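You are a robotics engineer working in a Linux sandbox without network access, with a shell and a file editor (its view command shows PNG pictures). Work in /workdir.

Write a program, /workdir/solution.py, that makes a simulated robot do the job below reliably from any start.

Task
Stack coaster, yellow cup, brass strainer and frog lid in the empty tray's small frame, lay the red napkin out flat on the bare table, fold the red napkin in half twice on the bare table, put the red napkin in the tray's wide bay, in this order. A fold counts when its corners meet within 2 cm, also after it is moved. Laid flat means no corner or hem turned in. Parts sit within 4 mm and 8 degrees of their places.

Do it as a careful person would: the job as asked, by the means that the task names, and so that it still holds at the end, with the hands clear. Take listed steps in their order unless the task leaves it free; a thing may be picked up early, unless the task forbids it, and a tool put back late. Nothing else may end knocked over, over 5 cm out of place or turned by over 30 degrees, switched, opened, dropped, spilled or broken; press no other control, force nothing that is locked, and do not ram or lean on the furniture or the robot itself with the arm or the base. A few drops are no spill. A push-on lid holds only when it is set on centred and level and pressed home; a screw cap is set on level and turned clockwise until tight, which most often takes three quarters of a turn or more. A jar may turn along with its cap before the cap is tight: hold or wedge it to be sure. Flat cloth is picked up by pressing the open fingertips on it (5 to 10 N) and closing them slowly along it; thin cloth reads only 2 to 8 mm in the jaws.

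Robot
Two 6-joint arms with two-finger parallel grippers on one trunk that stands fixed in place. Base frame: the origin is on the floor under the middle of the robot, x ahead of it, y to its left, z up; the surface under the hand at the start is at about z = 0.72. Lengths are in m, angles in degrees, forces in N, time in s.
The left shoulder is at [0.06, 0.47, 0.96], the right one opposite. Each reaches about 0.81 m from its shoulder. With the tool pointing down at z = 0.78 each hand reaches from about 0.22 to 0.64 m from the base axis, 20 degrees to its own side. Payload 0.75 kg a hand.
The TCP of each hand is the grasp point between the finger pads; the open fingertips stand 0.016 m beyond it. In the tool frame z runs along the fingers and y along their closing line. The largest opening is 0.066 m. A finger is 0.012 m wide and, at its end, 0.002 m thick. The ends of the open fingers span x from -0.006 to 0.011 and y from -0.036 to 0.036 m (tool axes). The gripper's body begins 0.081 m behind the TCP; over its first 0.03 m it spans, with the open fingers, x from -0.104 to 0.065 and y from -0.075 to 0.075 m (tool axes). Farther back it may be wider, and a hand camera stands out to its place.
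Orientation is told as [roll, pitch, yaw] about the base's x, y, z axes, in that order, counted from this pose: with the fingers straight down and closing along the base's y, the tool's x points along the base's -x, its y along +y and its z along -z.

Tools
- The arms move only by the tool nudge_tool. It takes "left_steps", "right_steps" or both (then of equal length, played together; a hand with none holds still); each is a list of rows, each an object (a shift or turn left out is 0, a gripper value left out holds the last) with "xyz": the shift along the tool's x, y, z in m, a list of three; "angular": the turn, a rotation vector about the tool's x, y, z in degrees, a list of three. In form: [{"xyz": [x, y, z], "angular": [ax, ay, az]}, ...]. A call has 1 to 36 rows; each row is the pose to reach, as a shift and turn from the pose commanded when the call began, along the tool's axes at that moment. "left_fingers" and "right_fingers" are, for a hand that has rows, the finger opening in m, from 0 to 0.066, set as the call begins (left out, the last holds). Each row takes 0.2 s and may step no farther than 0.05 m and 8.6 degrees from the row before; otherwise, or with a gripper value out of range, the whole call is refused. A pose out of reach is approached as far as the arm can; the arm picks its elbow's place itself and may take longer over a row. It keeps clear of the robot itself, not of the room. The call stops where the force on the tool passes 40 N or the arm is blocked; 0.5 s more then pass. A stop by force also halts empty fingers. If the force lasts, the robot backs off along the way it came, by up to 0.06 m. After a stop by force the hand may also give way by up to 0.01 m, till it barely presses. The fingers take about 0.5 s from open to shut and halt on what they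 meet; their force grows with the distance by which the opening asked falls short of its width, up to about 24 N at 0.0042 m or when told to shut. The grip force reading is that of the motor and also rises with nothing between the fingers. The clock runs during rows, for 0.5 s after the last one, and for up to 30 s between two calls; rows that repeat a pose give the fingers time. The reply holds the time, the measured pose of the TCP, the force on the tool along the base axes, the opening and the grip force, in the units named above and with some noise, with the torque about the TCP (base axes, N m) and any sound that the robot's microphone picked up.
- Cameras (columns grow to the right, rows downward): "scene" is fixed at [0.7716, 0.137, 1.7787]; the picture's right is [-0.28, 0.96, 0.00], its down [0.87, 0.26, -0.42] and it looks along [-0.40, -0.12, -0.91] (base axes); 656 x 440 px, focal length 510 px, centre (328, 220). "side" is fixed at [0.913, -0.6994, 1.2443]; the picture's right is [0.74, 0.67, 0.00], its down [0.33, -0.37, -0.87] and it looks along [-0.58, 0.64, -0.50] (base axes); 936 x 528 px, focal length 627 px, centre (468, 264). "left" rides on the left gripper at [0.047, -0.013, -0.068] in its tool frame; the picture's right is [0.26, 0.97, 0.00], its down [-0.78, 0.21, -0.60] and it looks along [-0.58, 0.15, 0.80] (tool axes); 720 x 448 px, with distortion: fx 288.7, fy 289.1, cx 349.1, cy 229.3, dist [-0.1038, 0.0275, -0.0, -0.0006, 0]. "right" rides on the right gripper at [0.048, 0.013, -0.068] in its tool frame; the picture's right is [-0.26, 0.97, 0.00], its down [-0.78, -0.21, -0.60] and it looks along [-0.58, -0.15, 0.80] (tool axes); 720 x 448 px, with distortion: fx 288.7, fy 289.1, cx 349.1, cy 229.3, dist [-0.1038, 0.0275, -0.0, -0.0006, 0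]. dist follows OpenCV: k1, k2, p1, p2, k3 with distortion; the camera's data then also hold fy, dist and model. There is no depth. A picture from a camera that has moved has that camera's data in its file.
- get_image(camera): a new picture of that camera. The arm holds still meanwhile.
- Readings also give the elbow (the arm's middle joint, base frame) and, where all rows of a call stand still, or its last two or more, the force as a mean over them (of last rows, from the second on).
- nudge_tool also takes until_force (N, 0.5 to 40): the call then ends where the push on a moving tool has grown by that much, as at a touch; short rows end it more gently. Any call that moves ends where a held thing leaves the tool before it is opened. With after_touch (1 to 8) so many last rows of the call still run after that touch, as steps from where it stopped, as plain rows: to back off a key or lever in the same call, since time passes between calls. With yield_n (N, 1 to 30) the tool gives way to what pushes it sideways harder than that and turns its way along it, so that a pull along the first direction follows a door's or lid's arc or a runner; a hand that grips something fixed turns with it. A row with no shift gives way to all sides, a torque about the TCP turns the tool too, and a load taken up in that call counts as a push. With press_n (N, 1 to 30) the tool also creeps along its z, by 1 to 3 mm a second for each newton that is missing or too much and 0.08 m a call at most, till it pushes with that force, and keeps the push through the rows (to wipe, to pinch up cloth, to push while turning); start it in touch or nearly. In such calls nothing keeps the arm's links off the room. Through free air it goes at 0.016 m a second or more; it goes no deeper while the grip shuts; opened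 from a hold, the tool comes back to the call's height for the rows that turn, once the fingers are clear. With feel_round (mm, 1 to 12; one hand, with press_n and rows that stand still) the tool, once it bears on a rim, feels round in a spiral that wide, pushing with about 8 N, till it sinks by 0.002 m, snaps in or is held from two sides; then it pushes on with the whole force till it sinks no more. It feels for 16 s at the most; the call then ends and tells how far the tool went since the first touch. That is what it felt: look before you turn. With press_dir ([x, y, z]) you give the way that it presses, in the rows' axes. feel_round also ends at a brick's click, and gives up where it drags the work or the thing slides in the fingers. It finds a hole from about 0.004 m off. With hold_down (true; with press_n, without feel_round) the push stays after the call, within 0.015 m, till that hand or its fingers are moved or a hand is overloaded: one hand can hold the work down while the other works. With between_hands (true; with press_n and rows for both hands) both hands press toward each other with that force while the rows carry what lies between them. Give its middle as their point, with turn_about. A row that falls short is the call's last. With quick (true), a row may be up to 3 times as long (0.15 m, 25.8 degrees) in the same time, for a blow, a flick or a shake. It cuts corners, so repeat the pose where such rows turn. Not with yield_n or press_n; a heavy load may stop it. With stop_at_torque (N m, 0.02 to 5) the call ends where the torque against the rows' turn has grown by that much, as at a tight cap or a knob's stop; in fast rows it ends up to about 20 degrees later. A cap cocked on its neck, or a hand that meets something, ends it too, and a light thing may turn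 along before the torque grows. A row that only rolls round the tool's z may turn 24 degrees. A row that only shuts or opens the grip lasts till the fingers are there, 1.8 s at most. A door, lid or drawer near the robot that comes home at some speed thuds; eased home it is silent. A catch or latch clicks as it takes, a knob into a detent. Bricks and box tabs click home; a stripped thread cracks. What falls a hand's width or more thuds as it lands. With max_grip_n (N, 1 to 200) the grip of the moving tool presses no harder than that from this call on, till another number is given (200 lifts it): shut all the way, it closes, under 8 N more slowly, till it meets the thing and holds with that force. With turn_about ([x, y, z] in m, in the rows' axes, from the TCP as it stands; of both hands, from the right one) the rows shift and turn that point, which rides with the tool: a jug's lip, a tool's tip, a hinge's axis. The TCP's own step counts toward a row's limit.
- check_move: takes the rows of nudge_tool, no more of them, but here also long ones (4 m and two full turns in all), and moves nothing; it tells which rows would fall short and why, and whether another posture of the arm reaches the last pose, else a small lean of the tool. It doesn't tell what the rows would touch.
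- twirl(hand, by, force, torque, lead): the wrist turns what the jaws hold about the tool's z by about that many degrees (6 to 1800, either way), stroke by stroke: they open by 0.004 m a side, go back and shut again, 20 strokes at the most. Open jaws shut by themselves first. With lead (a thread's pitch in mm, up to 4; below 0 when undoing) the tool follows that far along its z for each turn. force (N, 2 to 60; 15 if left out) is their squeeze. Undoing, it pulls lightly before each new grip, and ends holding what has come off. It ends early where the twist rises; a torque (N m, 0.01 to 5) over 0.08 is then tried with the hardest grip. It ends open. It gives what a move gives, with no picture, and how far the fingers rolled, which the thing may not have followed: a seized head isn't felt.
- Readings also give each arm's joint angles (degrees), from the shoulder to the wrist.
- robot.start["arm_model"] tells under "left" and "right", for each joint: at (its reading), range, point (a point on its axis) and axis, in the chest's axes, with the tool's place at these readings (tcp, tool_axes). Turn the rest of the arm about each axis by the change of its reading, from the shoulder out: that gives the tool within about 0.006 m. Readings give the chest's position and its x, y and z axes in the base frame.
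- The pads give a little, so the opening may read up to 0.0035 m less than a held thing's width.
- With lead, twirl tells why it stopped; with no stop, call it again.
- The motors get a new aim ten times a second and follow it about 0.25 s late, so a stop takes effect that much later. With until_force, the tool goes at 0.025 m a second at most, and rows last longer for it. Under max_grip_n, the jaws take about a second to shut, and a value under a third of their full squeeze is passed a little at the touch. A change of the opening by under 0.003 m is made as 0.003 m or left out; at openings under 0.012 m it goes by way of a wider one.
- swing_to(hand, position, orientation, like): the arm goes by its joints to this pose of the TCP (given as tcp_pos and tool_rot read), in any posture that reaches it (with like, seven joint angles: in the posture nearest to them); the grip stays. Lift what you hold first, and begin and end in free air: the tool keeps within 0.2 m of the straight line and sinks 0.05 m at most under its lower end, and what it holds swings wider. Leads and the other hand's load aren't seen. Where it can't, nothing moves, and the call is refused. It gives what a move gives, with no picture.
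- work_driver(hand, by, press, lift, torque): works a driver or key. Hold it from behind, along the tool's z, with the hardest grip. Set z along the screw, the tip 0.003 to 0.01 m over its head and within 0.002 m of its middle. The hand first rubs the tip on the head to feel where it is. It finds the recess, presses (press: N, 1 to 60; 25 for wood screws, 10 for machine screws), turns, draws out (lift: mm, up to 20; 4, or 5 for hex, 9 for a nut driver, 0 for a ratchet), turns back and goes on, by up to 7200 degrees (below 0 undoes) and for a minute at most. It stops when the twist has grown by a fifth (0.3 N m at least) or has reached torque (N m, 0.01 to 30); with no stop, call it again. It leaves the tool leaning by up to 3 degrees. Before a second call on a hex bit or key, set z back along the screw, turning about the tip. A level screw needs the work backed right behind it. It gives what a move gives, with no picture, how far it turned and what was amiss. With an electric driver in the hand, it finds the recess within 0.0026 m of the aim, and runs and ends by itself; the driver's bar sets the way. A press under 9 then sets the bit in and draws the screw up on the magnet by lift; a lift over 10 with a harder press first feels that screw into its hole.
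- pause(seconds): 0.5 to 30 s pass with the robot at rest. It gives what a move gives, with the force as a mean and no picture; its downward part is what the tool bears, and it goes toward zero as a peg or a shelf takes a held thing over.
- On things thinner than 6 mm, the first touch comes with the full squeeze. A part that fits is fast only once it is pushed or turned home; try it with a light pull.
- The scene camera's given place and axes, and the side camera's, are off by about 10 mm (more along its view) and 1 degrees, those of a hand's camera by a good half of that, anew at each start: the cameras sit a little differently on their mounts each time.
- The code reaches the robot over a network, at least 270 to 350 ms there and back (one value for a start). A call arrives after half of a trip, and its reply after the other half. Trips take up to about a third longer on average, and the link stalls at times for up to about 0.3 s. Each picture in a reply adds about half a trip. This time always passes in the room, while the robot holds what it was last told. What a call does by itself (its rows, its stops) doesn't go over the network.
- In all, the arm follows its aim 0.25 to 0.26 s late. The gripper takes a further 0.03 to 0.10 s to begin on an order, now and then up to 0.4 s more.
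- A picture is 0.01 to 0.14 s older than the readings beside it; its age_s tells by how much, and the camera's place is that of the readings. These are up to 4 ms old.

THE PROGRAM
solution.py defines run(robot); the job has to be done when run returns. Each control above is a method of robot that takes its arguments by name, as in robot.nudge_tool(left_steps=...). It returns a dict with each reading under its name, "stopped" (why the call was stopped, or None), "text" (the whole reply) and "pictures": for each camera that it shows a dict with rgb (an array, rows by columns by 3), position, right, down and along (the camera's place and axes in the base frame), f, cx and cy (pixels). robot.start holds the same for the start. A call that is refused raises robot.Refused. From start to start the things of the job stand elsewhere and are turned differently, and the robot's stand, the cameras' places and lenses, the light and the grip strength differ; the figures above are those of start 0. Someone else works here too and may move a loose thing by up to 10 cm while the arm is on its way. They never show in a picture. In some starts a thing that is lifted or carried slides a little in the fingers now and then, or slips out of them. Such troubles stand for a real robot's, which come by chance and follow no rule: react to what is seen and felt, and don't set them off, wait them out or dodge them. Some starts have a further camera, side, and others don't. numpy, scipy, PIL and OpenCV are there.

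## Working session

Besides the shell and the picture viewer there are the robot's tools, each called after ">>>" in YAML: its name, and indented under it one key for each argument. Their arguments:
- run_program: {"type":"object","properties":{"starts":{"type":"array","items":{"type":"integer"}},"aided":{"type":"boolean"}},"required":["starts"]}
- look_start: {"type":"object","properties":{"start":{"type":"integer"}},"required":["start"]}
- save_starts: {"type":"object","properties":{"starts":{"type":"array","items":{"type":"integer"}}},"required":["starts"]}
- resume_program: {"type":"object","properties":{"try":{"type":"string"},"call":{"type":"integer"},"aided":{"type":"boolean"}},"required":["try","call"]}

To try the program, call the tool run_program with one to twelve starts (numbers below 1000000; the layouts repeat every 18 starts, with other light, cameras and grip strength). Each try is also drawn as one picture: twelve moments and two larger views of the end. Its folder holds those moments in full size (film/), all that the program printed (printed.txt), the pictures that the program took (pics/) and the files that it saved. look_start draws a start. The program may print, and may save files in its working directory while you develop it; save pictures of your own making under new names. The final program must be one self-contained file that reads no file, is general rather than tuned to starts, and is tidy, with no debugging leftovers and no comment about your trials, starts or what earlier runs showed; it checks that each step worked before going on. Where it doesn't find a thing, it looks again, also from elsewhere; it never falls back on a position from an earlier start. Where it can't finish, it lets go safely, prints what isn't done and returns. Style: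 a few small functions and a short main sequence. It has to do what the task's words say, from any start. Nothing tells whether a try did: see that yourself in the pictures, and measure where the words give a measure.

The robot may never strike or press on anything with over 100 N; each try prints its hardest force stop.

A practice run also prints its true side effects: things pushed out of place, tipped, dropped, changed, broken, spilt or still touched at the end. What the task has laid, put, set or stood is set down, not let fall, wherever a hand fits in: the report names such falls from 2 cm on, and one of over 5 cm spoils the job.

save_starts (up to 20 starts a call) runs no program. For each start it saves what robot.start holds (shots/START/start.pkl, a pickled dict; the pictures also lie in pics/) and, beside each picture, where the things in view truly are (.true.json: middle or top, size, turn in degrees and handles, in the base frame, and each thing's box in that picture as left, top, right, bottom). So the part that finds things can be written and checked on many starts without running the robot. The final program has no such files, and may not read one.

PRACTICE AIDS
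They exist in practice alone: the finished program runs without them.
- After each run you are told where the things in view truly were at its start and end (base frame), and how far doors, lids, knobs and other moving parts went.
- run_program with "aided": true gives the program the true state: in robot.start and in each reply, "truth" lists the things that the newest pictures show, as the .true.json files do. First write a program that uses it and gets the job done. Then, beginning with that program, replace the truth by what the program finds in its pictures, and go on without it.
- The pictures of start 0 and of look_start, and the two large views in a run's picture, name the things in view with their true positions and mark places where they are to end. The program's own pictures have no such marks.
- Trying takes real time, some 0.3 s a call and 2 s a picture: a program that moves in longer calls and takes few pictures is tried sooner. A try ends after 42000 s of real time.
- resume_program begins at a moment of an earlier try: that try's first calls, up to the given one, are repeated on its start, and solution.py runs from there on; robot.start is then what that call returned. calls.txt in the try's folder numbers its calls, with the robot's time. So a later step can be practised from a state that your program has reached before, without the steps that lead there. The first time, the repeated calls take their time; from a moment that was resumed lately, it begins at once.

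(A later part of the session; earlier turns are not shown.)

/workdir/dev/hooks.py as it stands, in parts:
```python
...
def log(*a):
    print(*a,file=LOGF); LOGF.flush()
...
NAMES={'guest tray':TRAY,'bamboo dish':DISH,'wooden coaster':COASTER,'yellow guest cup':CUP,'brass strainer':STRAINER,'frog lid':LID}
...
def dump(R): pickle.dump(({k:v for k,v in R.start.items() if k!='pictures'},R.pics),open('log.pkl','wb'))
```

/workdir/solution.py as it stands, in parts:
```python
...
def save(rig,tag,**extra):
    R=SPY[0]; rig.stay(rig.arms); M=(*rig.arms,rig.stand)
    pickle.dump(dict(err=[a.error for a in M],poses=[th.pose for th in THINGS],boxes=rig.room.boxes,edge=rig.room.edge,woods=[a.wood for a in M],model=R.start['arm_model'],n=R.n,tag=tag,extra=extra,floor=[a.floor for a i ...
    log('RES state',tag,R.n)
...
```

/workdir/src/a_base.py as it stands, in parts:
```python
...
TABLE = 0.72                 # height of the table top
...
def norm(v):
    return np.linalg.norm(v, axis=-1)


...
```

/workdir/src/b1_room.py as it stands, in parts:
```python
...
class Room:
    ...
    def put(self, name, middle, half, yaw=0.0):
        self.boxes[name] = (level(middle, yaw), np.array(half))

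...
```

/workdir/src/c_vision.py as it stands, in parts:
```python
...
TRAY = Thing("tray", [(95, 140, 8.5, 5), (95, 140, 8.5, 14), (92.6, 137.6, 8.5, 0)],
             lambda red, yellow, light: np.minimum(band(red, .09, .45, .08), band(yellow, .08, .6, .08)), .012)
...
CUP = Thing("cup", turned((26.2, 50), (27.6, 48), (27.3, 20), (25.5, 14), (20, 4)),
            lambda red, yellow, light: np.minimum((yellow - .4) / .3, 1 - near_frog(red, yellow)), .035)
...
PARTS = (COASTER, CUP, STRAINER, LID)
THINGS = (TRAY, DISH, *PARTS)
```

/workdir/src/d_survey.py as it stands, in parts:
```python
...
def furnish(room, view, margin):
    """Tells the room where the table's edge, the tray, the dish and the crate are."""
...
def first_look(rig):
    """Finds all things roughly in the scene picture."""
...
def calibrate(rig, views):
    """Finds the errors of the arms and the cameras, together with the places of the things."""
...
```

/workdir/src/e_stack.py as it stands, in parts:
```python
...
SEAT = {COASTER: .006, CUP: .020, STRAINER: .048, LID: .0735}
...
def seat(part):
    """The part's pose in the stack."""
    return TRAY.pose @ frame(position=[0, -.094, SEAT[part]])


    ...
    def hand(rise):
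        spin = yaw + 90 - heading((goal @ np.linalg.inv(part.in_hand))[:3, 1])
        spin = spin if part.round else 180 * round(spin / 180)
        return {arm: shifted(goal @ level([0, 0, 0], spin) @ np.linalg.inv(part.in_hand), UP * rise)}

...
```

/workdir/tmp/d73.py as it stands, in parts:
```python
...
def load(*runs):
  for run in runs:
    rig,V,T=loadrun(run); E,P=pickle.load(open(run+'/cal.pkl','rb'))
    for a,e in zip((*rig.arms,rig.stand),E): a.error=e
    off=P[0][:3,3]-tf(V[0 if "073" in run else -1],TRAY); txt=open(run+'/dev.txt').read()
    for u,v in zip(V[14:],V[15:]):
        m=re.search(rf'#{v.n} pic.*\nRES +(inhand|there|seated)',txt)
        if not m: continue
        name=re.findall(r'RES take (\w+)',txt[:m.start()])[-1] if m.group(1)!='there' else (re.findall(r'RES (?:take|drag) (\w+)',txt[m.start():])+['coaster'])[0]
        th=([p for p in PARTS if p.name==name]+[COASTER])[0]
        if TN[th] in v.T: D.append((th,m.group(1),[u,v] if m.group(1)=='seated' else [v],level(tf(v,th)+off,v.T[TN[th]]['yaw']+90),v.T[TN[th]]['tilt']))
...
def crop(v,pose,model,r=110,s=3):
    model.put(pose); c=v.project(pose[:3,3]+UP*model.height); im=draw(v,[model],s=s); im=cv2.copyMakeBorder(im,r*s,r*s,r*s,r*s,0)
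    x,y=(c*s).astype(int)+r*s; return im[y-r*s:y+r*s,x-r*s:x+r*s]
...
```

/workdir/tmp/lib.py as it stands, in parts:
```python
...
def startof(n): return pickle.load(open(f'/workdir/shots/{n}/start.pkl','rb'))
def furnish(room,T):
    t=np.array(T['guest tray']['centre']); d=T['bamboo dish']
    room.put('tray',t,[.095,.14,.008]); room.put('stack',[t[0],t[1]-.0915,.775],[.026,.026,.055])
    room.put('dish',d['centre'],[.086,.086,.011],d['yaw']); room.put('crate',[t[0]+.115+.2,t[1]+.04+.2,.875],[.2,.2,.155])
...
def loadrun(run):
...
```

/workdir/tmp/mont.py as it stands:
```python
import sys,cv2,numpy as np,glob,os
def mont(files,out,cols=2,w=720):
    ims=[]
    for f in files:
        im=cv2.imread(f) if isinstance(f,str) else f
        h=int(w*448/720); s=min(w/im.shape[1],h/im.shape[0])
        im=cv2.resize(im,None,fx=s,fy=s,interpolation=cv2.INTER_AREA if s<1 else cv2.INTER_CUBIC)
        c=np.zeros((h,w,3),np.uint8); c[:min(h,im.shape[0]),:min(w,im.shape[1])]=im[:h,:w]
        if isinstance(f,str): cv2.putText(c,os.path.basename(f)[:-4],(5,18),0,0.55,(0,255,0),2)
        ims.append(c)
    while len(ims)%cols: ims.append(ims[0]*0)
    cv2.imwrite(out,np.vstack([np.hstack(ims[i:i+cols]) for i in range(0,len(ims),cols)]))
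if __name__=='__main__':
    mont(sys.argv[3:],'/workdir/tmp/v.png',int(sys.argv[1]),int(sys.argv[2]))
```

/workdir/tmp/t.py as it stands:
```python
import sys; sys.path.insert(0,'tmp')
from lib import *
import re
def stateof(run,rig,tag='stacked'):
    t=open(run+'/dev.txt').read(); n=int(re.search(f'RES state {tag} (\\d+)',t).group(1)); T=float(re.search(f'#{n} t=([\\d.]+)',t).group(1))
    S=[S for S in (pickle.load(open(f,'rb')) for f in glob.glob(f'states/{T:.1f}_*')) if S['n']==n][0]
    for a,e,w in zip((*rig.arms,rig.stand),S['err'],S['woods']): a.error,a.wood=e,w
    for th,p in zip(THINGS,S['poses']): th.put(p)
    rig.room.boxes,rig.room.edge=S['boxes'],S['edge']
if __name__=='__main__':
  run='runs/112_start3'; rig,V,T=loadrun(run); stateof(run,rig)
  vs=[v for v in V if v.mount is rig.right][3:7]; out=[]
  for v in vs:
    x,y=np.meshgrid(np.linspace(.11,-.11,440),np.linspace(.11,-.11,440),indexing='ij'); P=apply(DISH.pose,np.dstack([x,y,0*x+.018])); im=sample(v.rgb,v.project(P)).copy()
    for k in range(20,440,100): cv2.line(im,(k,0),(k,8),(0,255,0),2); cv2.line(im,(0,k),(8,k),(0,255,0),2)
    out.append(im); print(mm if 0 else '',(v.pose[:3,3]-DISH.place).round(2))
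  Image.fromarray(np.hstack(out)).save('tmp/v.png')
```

View /workdir/tmp/v.png

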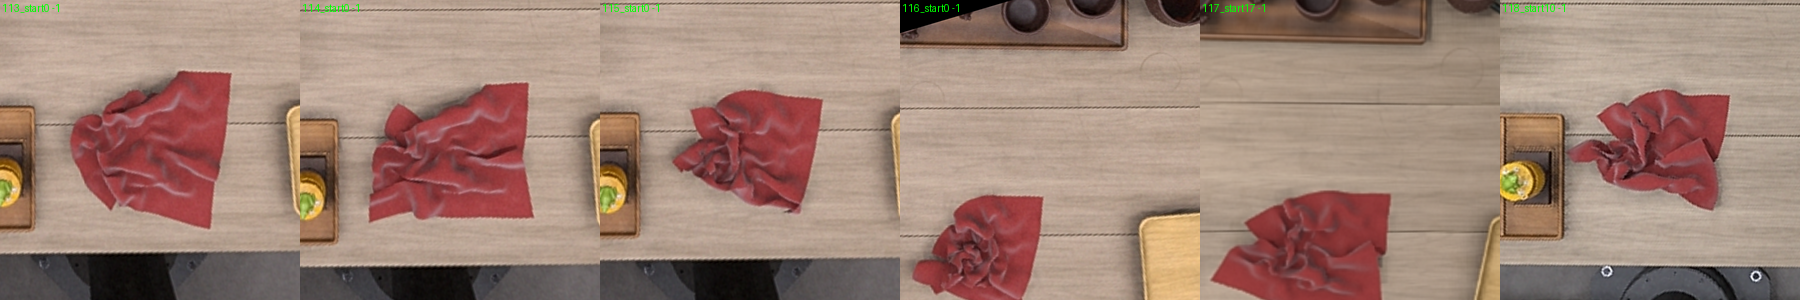

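```bash
cd /workdir && cat > tmp/st.py <<'E'
import sys; sys.path.insert(0,'tmp')
from t import *
run=sys.argv[1]; lo=int(sys.argv[2]); hi=int(sys.argv[3])
start,P=pickle.load(open(run+'/log.pkl','rb')); T={t['name']:t for t in start['truth']}; last=None
for n,cam,l,pic,tr in P:
    T.update({t['name']:t for t in tr or []})
    if lo<=n<=hi:
        tr_=np.array(T['guest tray']['centre']); s=[(k.split()[-1][:3],((np.array([*T[k]['centre'][:2],T[k]['foot_top_z'][0]])-[*tr_[:2],TABLE]-[0,-.094,SEAT[th]])*1000).round().astype(int).tolist(),T[k].get('tilt')) for k,th in NAMES.items() if th in PARTS and k in T and norm(np.array(T[k]['centre'][:2])-tr_[:2]+[0,.094])<.06]
        s=str(s)+str(tr_[:2])
        if s!=last: print(n,cam,l['left_grip_width'],s)
        last=s
E
for s in 20 25 34; do echo == $s; python3 tmp/st.py runs/123_start$s 30 400 | awk 'NR<22' | cut -c1-150; done
```

```text
== 20
32 scene 0.0659 [][0.485 0.37 ]
46 left 0.0531 [('coa', [1, 0, 34], 1)][0.485 0.37 ]
48 left 0.0531 [('coa', [3, -1, 22], 1)][0.485 0.37 ]
60 left 0.0659 [('coa', [1, 0, 0], 0)][0.485 0.37 ]
74 left 0.0528 [('coa', [1, 0, 0], 0), ('cup', [-7, -2, 29], 1)][0.485 0.37 ]
76 left 0.0528 [('coa', [1, 0, 0], 0), ('cup', [2, -1, 23], 1)][0.485 0.37 ]
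83 left 0.0659 [('coa', [1, 0, 0], 0), ('cup', [1, 0, 0], 0)][0.485 0.37 ]
97 left 0.0499 [('coa', [1, 0, 0], 0), ('cup', [1, 0, 0], 0), ('str', [2, -3, 50], 1)][0.485 0.37 ]
99 left 0.0499 [('coa', [1, 0, 0], 0), ('cup', [1, 0, 0], 0), ('str', [-3, -1, 41], 4)][0.485 0.37 ]
107 left 0.0659 [('coa', [1, 0, 0], 0), ('cup', [0, 0, 0], 0), ('str', [-1, 0, 0], 0)][0.485 0.37 ]
121 left 0.0499 [('coa', [-1, -2, 0], 0), ('cup', [-2, -2, 0], 0), ('str', [6, -4, 47], 2)][0.485 0.37 ]
123 left 0.0499 [('coa', [-1, -2, 0], 0), ('cup', [-2, -2, 0], 0), ('str', [8, -3, 38], 2)][0.485 0.37 ]
134 left 0.0659 [('coa', [0, -2, 0], 0), ('cup', [-1, -2, 0], 0), ('str', [-1, -1, 0], 0)][0.485 0.37 ]
148 left 0.0499 [('coa', [-1, -1, 0], 0), ('cup', [-2, -2, 0], 0), ('str', [6, -3, 47], 3)][0.485 0.37 ]
150 left 0.0499 [('coa', [-1, -1, 0], 0), ('cup', [-2, -2, 0], 0), ('str', [6, 0, 40], 3)][0.485 0.37 ]
159 left 0.0659 [('coa', [-1, -1, 0], 0), ('cup', [0, -1, 0], 0), ('str', [0, 1, 0], 0)][0.485 0.37 ]
173 left 0.0477 [('coa', [0, -2, 0], 0), ('cup', [9, -4, 43], 9), ('str', [10, -3, 49], 2)][0.485 0.37 ]
175 left 0.0477 [('coa', [0, -2, 0], 0), ('cup', [11, -2, 31], 9), ('str', [12, -1, 38], 1)][0.485 0.37 ]
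185 left 0.0656 [('coa', [0, -2, 0], 0), ('cup', [11, -2, 3], 0), ('str', [12, -2, 3], 0)][0.485 0.37 ]
200 left 0.0522 [('coa', [0, -2, 0], 0), ('cup', [5, 0, 51], 1), ('str', [7, 0, 51], 1)][0.485 0.37 ]
202 left 0.0522 [('coa', [0, -2, 0], 0), ('cup', [7, -2, 38], 5), ('str', [11, -1, 38], 5)][0.485 0.37 ]
== 25
36 left 0.0531 [('coa', [1, 1, 32], 1)][0.385 0.32 ]
38 left 0.0531 [('coa', [1, 0, 21], 1)][0.385 0.32 ]
53 left 0.066 [('coa', [1, -1, 0], 0)][0.386 0.319]
67 left 0.0534 [('coa', [1, -1, 0], 0), ('cup', [2, 1, 29], 1)][0.386 0.319]
69 left 0.0534 [('coa', [1, -1, 0], 0), ('cup', [-1, -1, 17], 1)][0.386 0.319]
79 left 0.0654 [('coa', [1, -1, 0], 0), ('cup', [0, 0, -1], 5)][0.386 0.319]
93 left 0.0528 [('coa', [-1, -1, 0], 0), ('cup', [1, 0, 25], 3)][0.386 0.319]
95 left 0.0528 [('coa', [-1, -1, 0], 0), ('cup', [-1, -1, 18], 2)][0.386 0.319]
102 left 0.0657 [('coa', [0, -1, 0], 0), ('cup', [1, 0, 0], 0)][0.386 0.319]
117 left 0.051 [('coa', [0, -1, 0], 0), ('cup', [1, 0, 0], 0), ('str', [0, 0, 48], 0)][0.386 0.319]
119 left 0.051 [('coa', [0, -1, 0], 0), ('cup', [1, 0, 0], 0), ('str', [-1, 0, 37], 1)][0.386 0.319]
126 left 0.066 [('coa', [0, -1, 0], 0), ('cup', [1, 0, 0], 0), ('str', [0, 0, 0], 0)][0.386 0.319]
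140 left 0.0462 [('coa', [-1, -1, 0], 0), ('cup', [0, -3, 0], 0), ('str', [11, -8, 50], 1)][0.386 0.319]
142 left 0.0462 [('coa', [-1, -1, 0], 0), ('cup', [0, -3, 0], 0), ('str', [10, -6, 35], 3)][0.386 0.319]
162 scene 0.0657 [('coa', [2, -2, 0], 0), ('cup', [1, -1, 0], 0), ('str', [1, 1, 0], 0)][0.387 0.319]
== 34
37 left 0.0536 [('coa', [1, 0, 34], 1)][0.335 0.27 ]
39 left 0.0536 [('coa', [3, -2, 24], 1)][0.335 0.27 ]
50 left 0.0661 [('coa', [6, -2, 4], 0)][0.335 0.27 ]
68 left 0.0542 [('coa', [9, -3, 36], 1)][0.335 0.27 ]
70 left 0.0542 [('coa', [10, -3, 28], 1)][0.335 0.27 ]
81 left 0.0661 [('coa', [10, -2, 4], 0)][0.335 0.27 ]
96 left 0.0539 [('coa', [11, 0, 38], 1)][0.335 0.27 ]
98 left 0.0539 [('coa', [12, 0, 24], 1)][0.335 0.27 ]
106 left 0.0661 [('coa', [12, 2, 0], 3)][0.335 0.266]
120 left 0.0532 [('coa', [13, -3, 31], 4)][0.335 0.266]
122 left 0.0532 [('coa', [13, -3, 20], 4)][0.335 0.266]
130 left 0.0661 [('coa', [16, -1, 0], 3)][0.335 0.266]
144 left 0.0532 [('coa', [17, -2, 35], 2)][0.335 0.266]
146 left 0.0532 [('coa', [19, -2, 23], 1)][0.335 0.266]
157 left 0.0661 [('coa', [18, -2, 0], 4)][0.336 0.269]
171 left 0.0532 [('coa', [19, -2, 35], 2)][0.336 0.269]
173 left 0.0532 [('coa', [18, 0, 22], 1)][0.336 0.269]
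189 left 0.0661 [('coa', [18, -1, 0], 4)][0.336 0.272]
203 left 0.0532 [('coa', [18, 0, 33], 2)][0.336 0.27 ]
205 left 0.0532 [('coa', [20, 2, 22], 1)][0.336 0.27 ]
213 left 0.0661 [('coa', [19, 1, 0], 4)][0.336 0.27 ]
```

```bash
cd /workdir && grep -A14 -m1 "RES state stacked" runs/123_start30/dev.txt | grep -v miss | cut -c1-170 | tail -7;  grep -B12 -m1 "stopped in" runs/123_start30/dev.txt | cut -c1-200
```

```text
   ease 0.0 ['hd-248 t16>29']
#186 t=325.4 rt=357 26 {'max_grip_n': 12, 'right_fingers': 0.06} r:[0.5987, -0.1671, 0.8504][-15.5, -5.6, 110.3] F[-6.0, -4.1, 3.3] w0.0597  
#187 pic {'camera': 'right'}
RES STRAIN 40.7 ['hd-258 t20>102']
   ease 0.1 ['hd-261 t25>78']
#188 t=328.1 rt=360 6 {} r:[0.6014, -0.1601, 0.8122][-10.1, -26.1, 101.1] F[-11.5, -5.5, 2.3] w0.0597  
#189 t=329.7 rt=361 3 {} r:[0.6092, -0.1481, 0.8446][-4.8, -24.1, 102.7] F[-16.7, -7.7, 3.6] w0.0597  
   miss r [-12.7  -7.5 -19.4]
#226 t=413.9 rt=421 1 {} r:[0.593, -0.1554, 0.8875][-2.6, -23.5, 102.3] F[-2.2, -0.4, -3.1] w0.0615  
   miss r [-6.2 -0.5 33.9]
#227 t=415.2 rt=422 1 {} r:[0.5952, -0.1585, 0.8988][-1.6, -23.1, 101.5] F[-3.8, -0.6, 2.3] w0.0615  
   miss r [-3.3 -3.4 11.9]
#228 t=421.5 rt=425 27 {} r:[0.617, -0.151, 0.8514][-6.8, -24.4, 103.2] F[-16.3, -6.6, 9.4] w0.0615  
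#229 t=424.4 rt=427 10 {} r:[0.626, -0.1431, 0.866][-11.4, -25.0, 105.7] F[-19.5, -9.2, 12.2] w0.0615  
   miss r [ 28.7  12.6 113.8]
#230 t=425.8 rt=427 3 {'press_n': 6, 'press_dir': [0.36947290035984454, 0.18686703388018122, 0.910258472934203]} r:[0.6248, -0.1437, 0.8603][-10.7, -25.0, 105.3] F[-18.4, -7.8, 9.6] w0.0615  ['left_me
#231 t=429.4 rt=429 1 {'press_n': 6, 'press_dir': [0.3696625425633594, 0.17606943910436948, 0.9123317144761905], 'right_fingers': 0.0} r:[0.6241, -0.1434, 0.8681][-10.8, -24.9, 105.4] F[-27.2, -11.3, 
#232 t=430.7 rt=430 1 {'right_fingers': 0.045} r:[0.6242, -0.1433, 0.8683][-10.9, -24.9, 105.4] F[-24.0, -10.8, 10.6] w0.0456  ['left_mean force: [0.21, -0.32, -0.11]', 'right_mean force: [-24.67, -10
   ease 0.1 ['hd-263 t33>60']
#233 t=432.4 rt=434 5 {} r:[0.605, -0.1532, 0.7734][-5.4, -24.6, 100.9] F[3.6, 1.7, 1.4] w0.0456 stopped in row 3 (right hand): the force on the tool passed its limit at 65 N (the readings are from af
```

```bash
cd /workdir && grep -E "out of reach" runs/123_start27/dev.txt | sed 's/F\[.*approached as far as the arm can//' | cut -c1-220; python3 tmp/st.py runs/123_start27 30 400 | cut -c1-120 | head -12; sed -n '/^#35 /,/^#52 /p' runs/123_start34/dev.txt | cut -c1-130
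cat > tmp/a.py <<'E'
import sys; sys.path.insert(0,'tmp')
from t import *
out=[]
for run,ns in (('runs/123_start34',(37,39,50,52)),('runs/123_start20',(107,109)),('runs/123_start25',(126,128))):
    start,P=pickle.load(open(run+'/log.pkl','rb')); F=sorted([f for f in glob.glob(run+'/pics/*.png') if '/000_' not in f],key=lambda f:int(f.split('/')[-1].split('_')[0]))[-len(P):]
    for p,f in zip(P,F):
        if p[0] in ns: out.append(Image.open(f).convert('RGB').crop((130,20,580,320)))
W=Image.new('RGB',(450*4,600))
for i,o in enumerate(out): W.paste(o,(450*(i%4),300*(i//4)))
W.save('tmp/v.png')
E
python3 tmp/a.py
```

```text
#10 t=24.8 rt=22 26 {} l:[0.3671, 0.1676, 0.8458][0.1, -9.6, -1.1] : row 17 (row 17: joint 4, 6 at its end (1 is at the shoulder); short by 0.005 m and 6.0 degrees)']
#11 t=28.7 rt=26 24 {} l:[0.3671, 0.1661, 0.8543][-1.0, -10.3, -2.1] : row 15 (row 15: joint 4, 6 at its end (1 is at the shoulder); short by 0.005 m and 6.0 degrees)']
#12 t=30.4 rt=27 21 {} l:[0.3621, 0.168, 0.8493][-0.4, -10.4, -4.1] : row 4 (row 4: joint 4, 6 at its end (1 is at the shoulder); short by 0.014 m and 6.0 degrees)']
#15 t=35.7 rt=34 27 {} l:[0.3664, 0.1761, 0.8645][0.4, -6.8, -17.2] : row 17 (row 17: joint 4, 6 at its end (1 is at the shoulder); short by 0.015 m and 7.0 degrees)']
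#16 t=36.8 rt=35 16 {} l:[0.3684, 0.1769, 0.8678][0.0, -5.9, -19.5] : row 1 (row 1: joint 4, 6 at its end (1 is at the shoulder); short by 0.018 m and 4.0 degrees)']
#17 t=37.8 rt=36 15 {} l:[0.3707, 0.1779, 0.8739][0.1, -4.9, -22.7] : row 1 (row 1: joint 4, 6 at its end (1 is at the shoulder); short by 0.022 m and 4.0 degrees)']
#20 t=41.0 rt=41 21 {} l:[0.397, 0.1409, 0.8722][-0.3, -10.7, -24.0] : row 6 (row 6: joint 4, 6 at its end (1 is at the shoulder); short by 0.01 m and 6.0 degrees)']
#33 t=74.6 rt=80 4 {'press_n': 4, 'press_dir': [0.4932731896401863, -0.6655421000818277, 0.5601207668002206]} l:[0.6802, 0.1929, 0.7489][50.2, -28.4, -51.2] : row 2 (row 2: joint 2 at its end (1 is at the shoulder); shor
#70 t=148.6 rt=155 3 {} r:[0.5727, -0.0429, 0.7682][1.2, -38.4, 40.1] : row 1 (row 1: joint 4, 6 at its end (1 is at the shoulder); short by 0.009 m and 3.0 degrees)']
#75 t=161.7 rt=165 27 {'right_fingers': 0.066} r:[0.2208, -0.1785, 0.9647][3.6, -7.4, 63.8] : row 25 (row 25: joint 4 at its end (1 is at the shoulder); short by 0.01 m and 2.0 degrees)']
#84 t=178.0 rt=180 3 {} r:[0.5738, -0.0392, 0.7742][1.3, -38.8, 39.9] : row 1 (row 1: joint 4, 6 at its end (1 is at the shoulder); short by 0.011 m and 3.0 degrees)']
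#90 t=192.5 rt=191 27 {'right_fingers': 0.066} r:[0.2193, -0.1787, 0.964][3.5, -7.6, 63.7] : row 25 (row 25: joint 4 at its end (1 is at the shoulder); short by 0.01 m and 2.0 degrees)']
#103 t=216.9 rt=217 4 {} r:[0.3366, 0.1411, 0.8079][2.0, -39.1, 65.3] : row 1 (row 1: joint 4, 6 at its end (1 is at the shoulder); short by 0.01 m and 3.0 degrees)']
#112 t=228.9 rt=233 13 {} r:[0.3303, 0.14, 0.7897][1.3, -41.4, 65.8] : row 1 (row 1: joint 4, 6 at its end (1 is at the shoulder); short by 0.008 m and 3.0 degrees)']
#117 t=237.2 rt=243 4 {} r:[0.3313, 0.1434, 0.7931][1.1, -42.1, 66.0] : row 3 (row 3: joint 4, 6 at its end (1 is at the shoulder); short by 0.005 m and 3.0 degrees)']
#132 t=269.7 rt=277 26 {'right_fingers': 0.066} r:[0.1786, -0.1268, 0.9625][3.6, -6.2, 74.2] : row 20 (row 20: joint 4 at its end (1 is at the shoulder); short by 0.017 m and 2.0 degrees)']
31 left 0.0659 [][0.385 0.22 ]
50 left 0.0547 [('coa', [-2, 2, 34], 1)][0.385 0.22 ]
52 left 0.0547 [('coa', [3, -1, 22], 1)][0.385 0.22 ]
59 left 0.0657 [('coa', [1, -1, 0], 0)][0.385 0.219]
104 right 0.0657 [('coa', [1, -1, 0], 0), ('cup', [-33, 23, 27], 2)][0.385 0.219]
106 right 0.0657 [('coa', [1, -1, 0], 0), ('cup', [-36, 23, 14], 3)][0.385 0.219]
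129 right 0.0657 [('coa', [2, -1, 0], 0), ('cup', [-32, 40, -22], 38)][0.385 0.219]
148 scene 0.0659 [('coa', [1, -1, 0], 0), ('cup', [-32, 40, -22], 38)][0.385 0.219]
159 scene 0.0659 [('coa', [1, -1, 0], 0), ('cup', [-31, 40, -22], 38)][0.385 0.219]
170 scene 0.0659 [('coa', [1, -1, 0], 0), ('cup', [-31, 39, -22], 38)][0.385 0.219]
181 scene 0.0659 [('coa', [1, 0, 0], 0), ('cup', [-29, 40, -22], 38)][0.385 0.219]
#35 t=88.1 rt=106 26 {} l:[0.3398, 0.1772, 0.7731][-3.3, -36.9, -170.4] F[-7.7, 5.5, 2.1] w0.0536  
   miss l [ 1.4 -1.7  1.1]
#36 t=89.4 rt=107 1 {} l:[0.34, 0.1796, 0.777][-4.0, -38.0, -170.3] F[-8.5, 4.7, 2.4] w0.0536  
   miss l [ 1.3  0.7 -0.8]
#37 pic {'camera': 'left'}
#38 t=91.1 rt=110 1 {} l:[0.3423, 0.1775, 0.769][-4.8, -38.7, -169.8] F[-7.9, 6.0, 3.7] w0.0536  
   miss l [-2.  -0.9  0.3]
#39 pic {'camera': 'left'}
#40 t=93.1 rt=113 2 {} l:[0.3468, 0.179, 0.7556][-4.4, -39.6, -170.0] F[-8.4, 5.5, 2.8] w0.0536  
   miss l [ 1.3  0.4 -0.3]
#41 t=94.2 rt=115 1 {} l:[0.3443, 0.1796, 0.7538][-4.5, -39.7, -169.9] F[10.0, -7.2, -6.9] w0.0536  
   miss l [-1.2  1.  -1.3]
#42 t=95.2 rt=116 1 {} l:[0.3467, 0.1786, 0.7545][-4.5, -39.3, -169.8] F[-7.9, 5.2, 2.8] w0.0536  
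   miss l [1.3 0.  1.1]
#43 t=96.4 rt=118 1 {} l:[0.3443, 0.1793, 0.7523][-4.6, -39.4, -169.7] F[3.6, -3.2, 0.4] w0.0536  
   miss l [-1.1  0.7 -1.7]
#44 t=97.5 rt=119 1 {} l:[0.3456, 0.178, 0.7532][-4.0, -39.4, -170.4] F[-7.6, 4.9, 3.4] w0.0536  
   miss l [ 0.2 -0.6  1.4]
#45 t=98.8 rt=120 2 {} l:[0.3454, 0.1775, 0.7486][-4.2, -39.4, -170.2] F[-8.3, 6.4, 4.6] w0.0536  
   miss l [ 0.  -1.1  0.6]
#46 t=100.0 rt=122 1 {'left_fingers': 0.0616} l:[0.3454, 0.1771, 0.7485][-4.4, -39.3, -169.9] F[-5.1, 3.9, 3.4] w0.0616  ['left_me
#47 t=101.5 rt=123 3 {} l:[0.3458, 0.1764, 0.7661][-4.8, -39.4, -169.4] F[6.4, -4.5, -4.8] w0.0616  
   miss l [ 0.2 -0.6 -2.2]
#48 t=102.9 rt=124 2 {'left_fingers': 0.066} l:[0.3461, 0.1756, 0.7962][-4.7, -39.4, -169.4] F[9.2, -6.3, -5.1] w0.0661  
   miss l [ 0.  -0.7  0.3]
   ease 0.0 ['hd-92 t0>0']
#49 t=109.0 rt=129 26 {} l:[0.3378, 0.1853, 0.8392][2.2, 2.4, -92.6] F[-5.4, 6.1, 1.1] w0.0661  
   miss l [0.7 0.7 2.4]
#50 pic {'camera': 'left'}
   ease 0.0 ['hd-12 t0>0']
#51 t=114.1 rt=134 18 {} l:[0.3251, 0.1765, 0.8365][2.7, -1.0, -13.0] F[0.4, 0.6, 1.7] w0.0661  
   miss l [-0.7  1.  -0.3]
#52 pic {'camera': 'left'}
```

View /workdir/tmp/v.png

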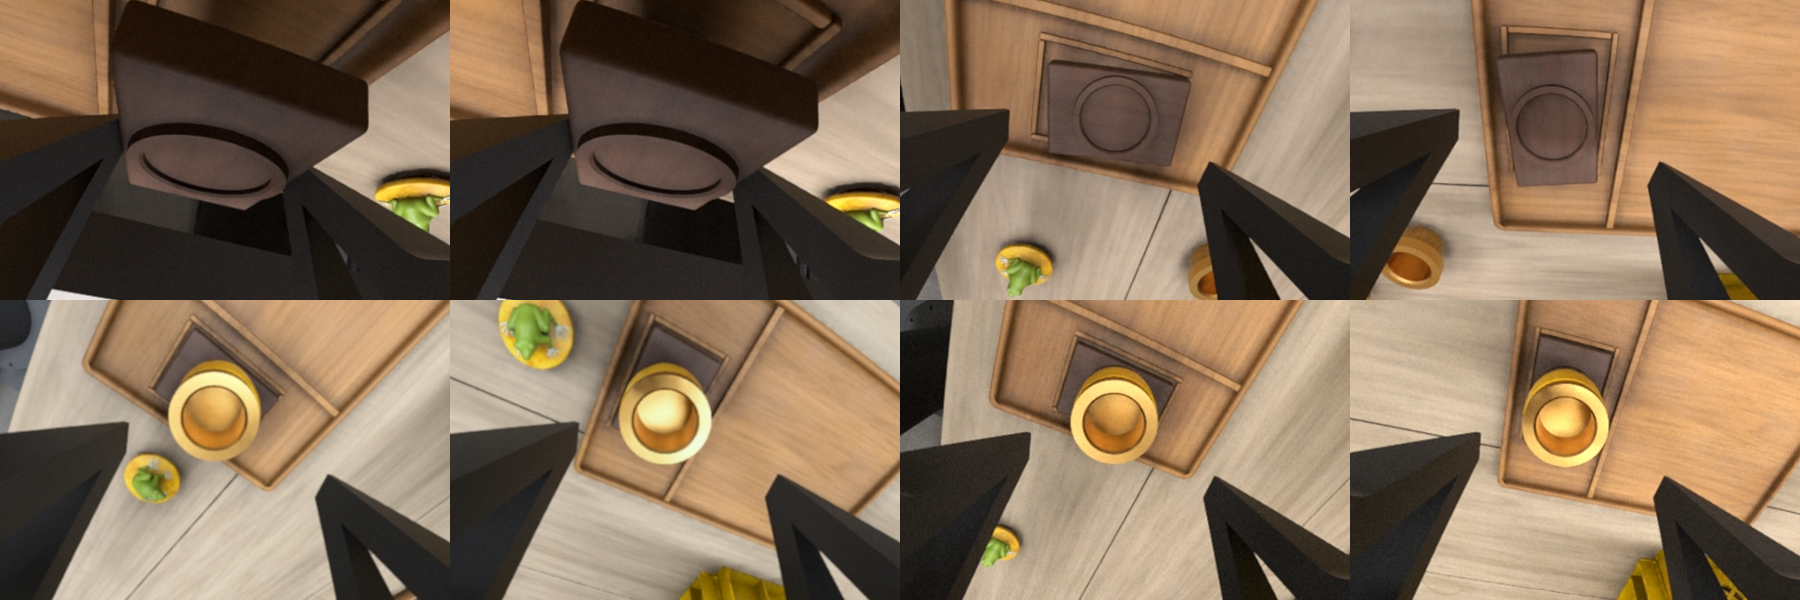

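```bash
cd /workdir && nproc && cat > tmp/cal.py <<'E'
import sys; sys.path.insert(0,'tmp')
from t import *
import os
def calrun(run):
    rig,V,T=loadrun(run); f=run+'/cal.pkl'
    if os.path.exists(f):
        S=pickle.load(open(f,'rb'))
        for a,e in zip((*rig.arms,rig.stand),S['err']): a.error=e
        for th,p in zip(THINGS,S['poses']): th.put(p)
        rig.room.boxes,rig.room.edge=S['boxes'],S['edge']
        return rig,V,T
    sc=[v for v in V if v.mount is rig.stand][0]; rig.look=lambda arm=None:sc
    first_look(rig); furnish(rig.room,sc,.035); hv=[v for v in V if v.mount is not rig.stand][:14]
    calibrate(rig,[sc,*hv]); furnish(rig.room,sc,.003)
    pickle.dump(dict(err=[a.error for a in (*rig.arms,rig.stand)],poses=[th.pose for th in THINGS],boxes=rig.room.boxes,edge=rig.room.edge),open(f,'wb'))
    return rig,V,T
if __name__=='__main__': calrun(sys.argv[1])
E
time (ls -d runs/112_* runs/123_* | OMP_NUM_THREADS=1 xargs -P 4 -n 1 python3 tmp/cal.py); ls runs/*/cal.pkl | wc -l
```

```text
2
7Traceback (most recent call last):
  File "/workdir/tmp/cal.py", line 17, in <module>
    if __name__=='__main__': calrun(sys.argv[1])
                             ~~~~~~^^^^^^^^^^^^^
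  File "/workdir/tmp/cal.py", line 13, in calrun
    first_look(rig); furnish(rig.room,sc,.035); hv=[v for v in V if v.mount is not rig.stand][:14]
                     ~~~~~~~^^^^^^^^^^^^^^^^^^
TypeError: furnish() takes 2 positional arguments but 3 were given
Traceback (most recent call last):
  File "/workdir/tmp/cal.py", line 17, in <module>
    if __name__=='__main__': calrun(sys.argv[1])
                             ~~~~~~^^^^^^^^^^^^^
  File "/workdir/tmp/cal.py", line 13, in calrun
    first_look(rig); furnish(rig.room,sc,.035); hv=[v for v in V if v.mount is not rig.stand][:14]
                     ~~~~~~~^^^^^^^^^^^^^^^^^^
TypeError: furnish() takes 2 positional arguments but 3 were given
Traceback (most recent call last):
  File "/workdir/tmp/cal.py", line 17, in <module>
    if __name__=='__main__': calrun(sys.argv[1])
                             ~~~~~~^^^^^^^^^^^^^
  File "/workdir/tmp/cal.py", line 13, in calrun
    first_look(rig); furnish(rig.room,sc,.035); hv=[v for v in V if v.mount is not rig.stand][:14]
                     ~~~~~~~^^^^^^^^^^^^^^^^^^
TypeError: furnish() takes 2 positional arguments but 3 were given
Traceback (most recent call last):
  File "/workdir/tmp/cal.py", line 17, in <module>
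    if __name__=='__main__': calrun(sys.argv[1])
                             ~~~~~~^^^^^^^^^^^^^
  File "/workdir/tmp/cal.py", line 13, in calrun
    first_look(rig); furnish(rig.room,sc,.035); hv=[v for v in V if v.mount is not rig.stand][:14]
                     ~~~~~~~^^^^^^^^^^^^^^^^^^
TypeError: furnish() takes 2 positional arguments but 3 were given
Traceback (most recent call last):
  File "/workdir/tmp/cal.py", line 17, in <module>
    if __name__=='__main__': calrun(sys.argv[1])
                             ~~~~~~^^^^^^^^^^^^^
  File "/workdir/tmp/cal.py", line 13, in calrun
    first_look(rig); furnish(rig.room,sc,.035); hv=[v for v in V if v.mount is not rig.stand][:14]
                     ~~~~~~~^^^^^^^^^^^^^^^^^^
TypeError: furnish() takes 2 positional arguments but 3 were given
Traceback (most recent call last):
  File "/workdir/tmp/cal.py", line 17, in <module>
    if __name__=='__main__': calrun(sys.argv[1])
                             ~~~~~~^^^^^^^^^^^^^
  File "/workdir/tmp/cal.py", line 13, in calrun
    first_look(rig); furnish(rig.room,sc,.035); hv=[v for v in V if v.mount is not rig.stand][:14]
                     ~~~~~~~^^^^^^^^^^^^^^^^^^
TypeError: furnish() takes 2 positional arguments but 3 were given
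Traceback (most recent call last):
  File "/workdir/tmp/cal.py", line 17, in <module>
    if __name__=='__main__': calrun(sys.argv[1])
                             ~~~~~~^^^^^^^^^^^^^
  File "/workdir/tmp/cal.py", line 13, in calrun
    first_look(rig); furnish(rig.room,sc,.035); hv=[v for v in V if v.mount is not rig.stand][:14]
                     ~~~~~~~^^^^^^^^^^^^^^^^^^
TypeError: furnish() takes 2 positional arguments but 3 were given
Traceback (most recent call last):
  File "/workdir/tmp/cal.py", line 17, in <module>
    if __name__=='__main__': calrun(sys.argv[1])
                             ~~~~~~^^^^^^^^^^^^^
  File "/workdir/tmp/cal.py", line 13, in calrun
    first_look(rig); furnish(rig.room,sc,.035); hv=[v for v in V if v.mount is not rig.stand][:14]
                     ~~~~~~~^^^^^^^^^^^^^^^^^^
TypeError: furnish() takes 2 positional arguments but 3 were given
Traceback (most recent call last):
  File "/workdir/tmp/cal.py", line 17, in <module>
    if __name__=='__main__': calrun(sys.argv[1])
                             ~~~~~~^^^^^^^^^^^^^
  File "/workdir/tmp/cal.py", line 13, in calrun
    first_look(rig); furnish(rig.room,sc,.035); hv=[v for v in V if v.mount is not rig.stand][:14]
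                     ~~~~~~~^^^^^^^^^^^^^^^^^^
TypeError: furnish() takes 2 positional arguments but 3 were given
Traceback (most recent call last):
  File "/workdir/tmp/cal.py", line 17, in <module>
    if __name__=='__main__': calrun(sys.argv[1])
                             ~~~~~~^^^^^^^^^^^^^
  File "/workdir/tmp/cal.py", line 13, in calrun
    first_look(rig); furnish(rig.room,sc,.035); hv=[v for v in V if v.mount is not rig.stand][:14]
                     ~~~~~~~^^^^^^^^^^^^^^^^^^
TypeError: furnish() takes 2 positional arguments but 3 were given
Traceback (most recent call last):
  File "/workdir/tmp/cal.py", line 17, in <module>
    if __name__=='__main__': calrun(sys.argv[1])
                             ~~~~~~^^^^^^^^^^^^^
  File "/workdir/tmp/cal.py", line 13, in calrun
    first_look(rig); furnish(rig.room,sc,.035); hv=[v for v in V if v.mount is not rig.stand][:14]
                     ~~~~~~~^^^^^^^^^^^^^^^^^^
TypeError: furnish() takes 2 positional arguments but 3 were given
Traceback (most recent call last):
  File "/workdir/tmp/cal.py", line 17, in <module>
    if __name__=='__main__': calrun(sys.argv[1])
                             ~~~~~~^^^^^^^^^^^^^
  File "/workdir/tmp/cal.py", line 13, in calrun
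    first_look(rig); furnish(rig.room,sc,.035); hv=[v for v in V if v.mount is not rig.stand][:14]
                     ~~~~~~~^^^^^^^^^^^^^^^^^^
TypeError: furnish() takes 2 positional arguments but 3 were given
Traceback (most recent call last):
  File "/workdir/tmp/cal.py", line 17, in <module>
    if __name__=='__main__': calrun(sys.argv[1])
                             ~~~~~~^^^^^^^^^^^^^
  File "/workdir/tmp/cal.py", line 13, in calrun
    first_look(rig); furnish(rig.room,sc,.035); hv=[v for v in V if v.mount is not rig.stand][:14]
                     ~~~~~~~^^^^^^^^^^^^^^^^^^
TypeError: furnish() takes 2 positional arguments but 3 were given
Traceback (most recent call last):
  File "/workdir/tmp/cal.py", line 17, in <module>
    if __name__=='__main__': calrun(sys.argv[1])
                             ~~~~~~^^^^^^^^^^^^^
  File "/workdir/tmp/cal.py", line 13, in calrun
    first_look(rig); furnish(rig.room,sc,.035); hv=[v for v in V if v.mount is not rig.stand][:14]
                     ~~~~~~~^^^^^^^^^^^^^^^^^^
TypeError: furnish() takes 2 positional arguments but 3 were given
Traceback (most recent call last):
  File "/workdir/tmp/cal.py", line 17, in <module>
    if __name__=='__main__': calrun(sys.argv[1])
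                             ~~~~~~^^^^^^^^^^^^^
  File "/workdir/tmp/cal.py", line 13, in calrun
    first_look(rig); furnish(rig.room,sc,.035); hv=[v for v in V if v.mount is not rig.stand][:14]
                     ~~~~~~~^^^^^^^^^^^^^^^^^^
TypeError: furnish() takes 2 positional arguments but 3 were given
Traceback (most recent call last):
  File "/workdir/tmp/cal.py", line 17, in <module>
    if __name__=='__main__': calrun(sys.argv[1])
                             ~~~~~~^^^^^^^^^^^^^
  File "/workdir/tmp/cal.py", line 13, in calrun
    first_look(rig); furnish(rig.room,sc,.035); hv=[v for v in V if v.mount is not rig.stand][:14]
                     ~~~~~~~^^^^^^^^^^^^^^^^^^
TypeError: furnish() takes 2 positional arguments but 3 were given
Traceback (most recent call last):
  File "/workdir/tmp/cal.py", line 17, in <module>
    if __name__=='__main__': calrun(sys.argv[1])
                             ~~~~~~^^^^^^^^^^^^^
  File "/workdir/tmp/cal.py", line 13, in calrun
    first_look(rig); furnish(rig.room,sc,.035); hv=[v for v in V if v.mount is not rig.stand][:14]
                     ~~~~~~~^^^^^^^^^^^^^^^^^^
TypeError: furnish() takes 2 positional arguments but 3 were given
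Traceback (most recent call last):
  File "/workdir/tmp/cal.py", line 17, in <module>
    if __name__=='__main__': calrun(sys.argv[1])
                             ~~~~~~^^^^^^^^^^^^^
  File "/workdir/tmp/cal.py", line 13, in calrun
    first_look(rig); furnish(rig.room,sc,.035); hv=[v for v in V if v.mount is not rig.stand][:14]
                     ~~~~~~~^^^^^^^^^^^^^^^^^^
TypeError: furnish() takes 2 positional arguments but 3 were given
Traceback (most recent call last):
  File "/workdir/tmp/cal.py", line 17, in <module>
    if __name__=='__main__': calrun(sys.argv[1])
                             ~~~~~~^^^^^^^^^^^^^
  File "/workdir/tmp/cal.py", line 13, in calrun
    first_look(rig); furnish(rig.room,sc,.035); hv=[v for v in V if v.mount is not rig.stand][:14]
                     ~~~~~~~^^^^^^^^^^^^^^^^^^
TypeError: furnish() takes 2 positional arguments but 3 were given
Traceback (most recent call last):
  File "/workdir/tmp/cal.py", line 17, in <module>
    if __name__=='__main__': calrun(sys.argv[1])
                             ~~~~~~^^^^^^^^^^^^^
  File "/workdir/tmp/cal.py", line 13, in calrun
    first_look(rig); furnish(rig.room,sc,.035); hv=[v for v in V if v.mount is not rig.stand][:14]
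                     ~~~~~~~^^^^^^^^^^^^^^^^^^
TypeError: furnish() takes 2 positional arguments but 3 were given
Traceback (most recent call last):
  File "/workdir/tmp/cal.py", line 17, in <module>
    if __name__=='__main__': calrun(sys.argv[1])
                             ~~~~~~^^^^^^^^^^^^^
  File "/workdir/tmp/cal.py", line 13, in calrun
    first_look(rig); furnish(rig.room,sc,.035); hv=[v for v in V if v.mount is not rig.stand][:14]
                     ~~~~~~~^^^^^^^^^^^^^^^^^^
TypeError: furnish() takes 2 positional arguments but 3 were given
Traceback (most recent call last):
  File "/workdir/tmp/cal.py", line 17, in <module>
    if __name__=='__main__': calrun(sys.argv[1])
                             ~~~~~~^^^^^^^^^^^^^
  File "/workdir/tmp/cal.py", line 13, in calrun
    first_look(rig); furnish(rig.room,sc,.035); hv=[v for v in V if v.mount is not rig.stand][:14]
                     ~~~~~~~^^^^^^^^^^^^^^^^^^
TypeError: furnish() takes 2 positional arguments but 3 were given
Traceback (most recent call last):
  File "/workdir/tmp/cal.py", line 17, in <module>
    if __name__=='__main__': calrun(sys.argv[1])
                             ~~~~~~^^^^^^^^^^^^^
  File "/workdir/tmp/cal.py", line 13, in calrun
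    first_look(rig); furnish(rig.room,sc,.035); hv=[v for v in V if v.mount is not rig.stand][:14]
                     ~~~~~~~^^^^^^^^^^^^^^^^^^
TypeError: furnish() takes 2 positional arguments but 3 were given
Traceback (most recent call last):
  File "/workdir/tmp/cal.py", line 17, in <module>
    if __name__=='__main__': calrun(sys.argv[1])
                             ~~~~~~^^^^^^^^^^^^^
  File "/workdir/tmp/cal.py", line 13, in calrun
    first_look(rig); furnish(rig.room,sc,.035); hv=[v for v in V if v.mount is not rig.stand][:14]
                     ~~~~~~~^^^^^^^^^^^^^^^^^^
TypeError: furnish() takes 2 positional arguments but 3 were given

real	0m41.791s
user	1m13.931s
sys	0m7.615s
```

```bash
cd /workdir && sed -i 's/^def furnish(room,T):/def furnish_true(room,T):/' tmp/lib.py && sed -i "s#cal.pkl#cal2.pkl#" tmp/cal.py && time (ls -d runs/112_* runs/123_* | OMP_NUM_THREADS=1 xargs -P 2 -n 1 python3 tmp/cal.py 2>&1 | tail -3); ls runs/*/cal2.pkl | wc -l
cat > tmp/seat.py <<'E'
import sys; sys.path.insert(0,'tmp')
from cal import *
# collect seated view pairs
D=[]
for run in sorted(glob.glob('runs/112_*')+glob.glob('runs/123_*')):
    if not os.path.exists(run+'/cal2.pkl'): continue
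    rig,V,T=calrun(run); hv=[v for v in V if v.mount is not rig.stand][14:]; tray=TRAY.pose
    for i in range(len(hv)-2):
        h,a,b=hv[i:i+3]
        if .045<h.width<.059 and a.width>.063 and b.width>.063 and a.mount is b.mount is h.mount and norm((a.hand[:3,3]-seat(CUP)[:3,3])[:2])<.06 and norm((b.hand[:3,3]-seat(CUP)[:3,3])[:2])<.06:
            tr=np.array(a.T['guest tray']['centre']); on=[]
            for k,th in NAMES.items():
                if th in PARTS and k in b.T:
                    d=np.array([*b.T[k]['centre'][:2],b.T[k]['foot_top_z'][0]])-[*tr[:2],TABLE]-[0,-.094,SEAT[th]]
                    if norm(d[:2])<.06: on.append((PARTS.index(th),(d*1000).round().astype(int).tolist(),b.T[k].get('tilt')))
            if on: D.append((run[5:],a.n,max(on),tray,a,b))
pickle.dump([(r,n,o,t,[dict(v.__dict__,T=None) for v in vs]) for r,n,o,t,*vs in D],open('/tmp/seat.pkl','wb')); print(len(D))
E
python3 tmp/seat.py 2>&1 | tail -3; ls -la /tmp/seat.pkl
```

```text
24
-rw-r--r-- 1 agent agent 1550833216 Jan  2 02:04 /tmp/seat.pkl
real	1m50.565s
user	3m29.957s
sys	0m4.947s
```

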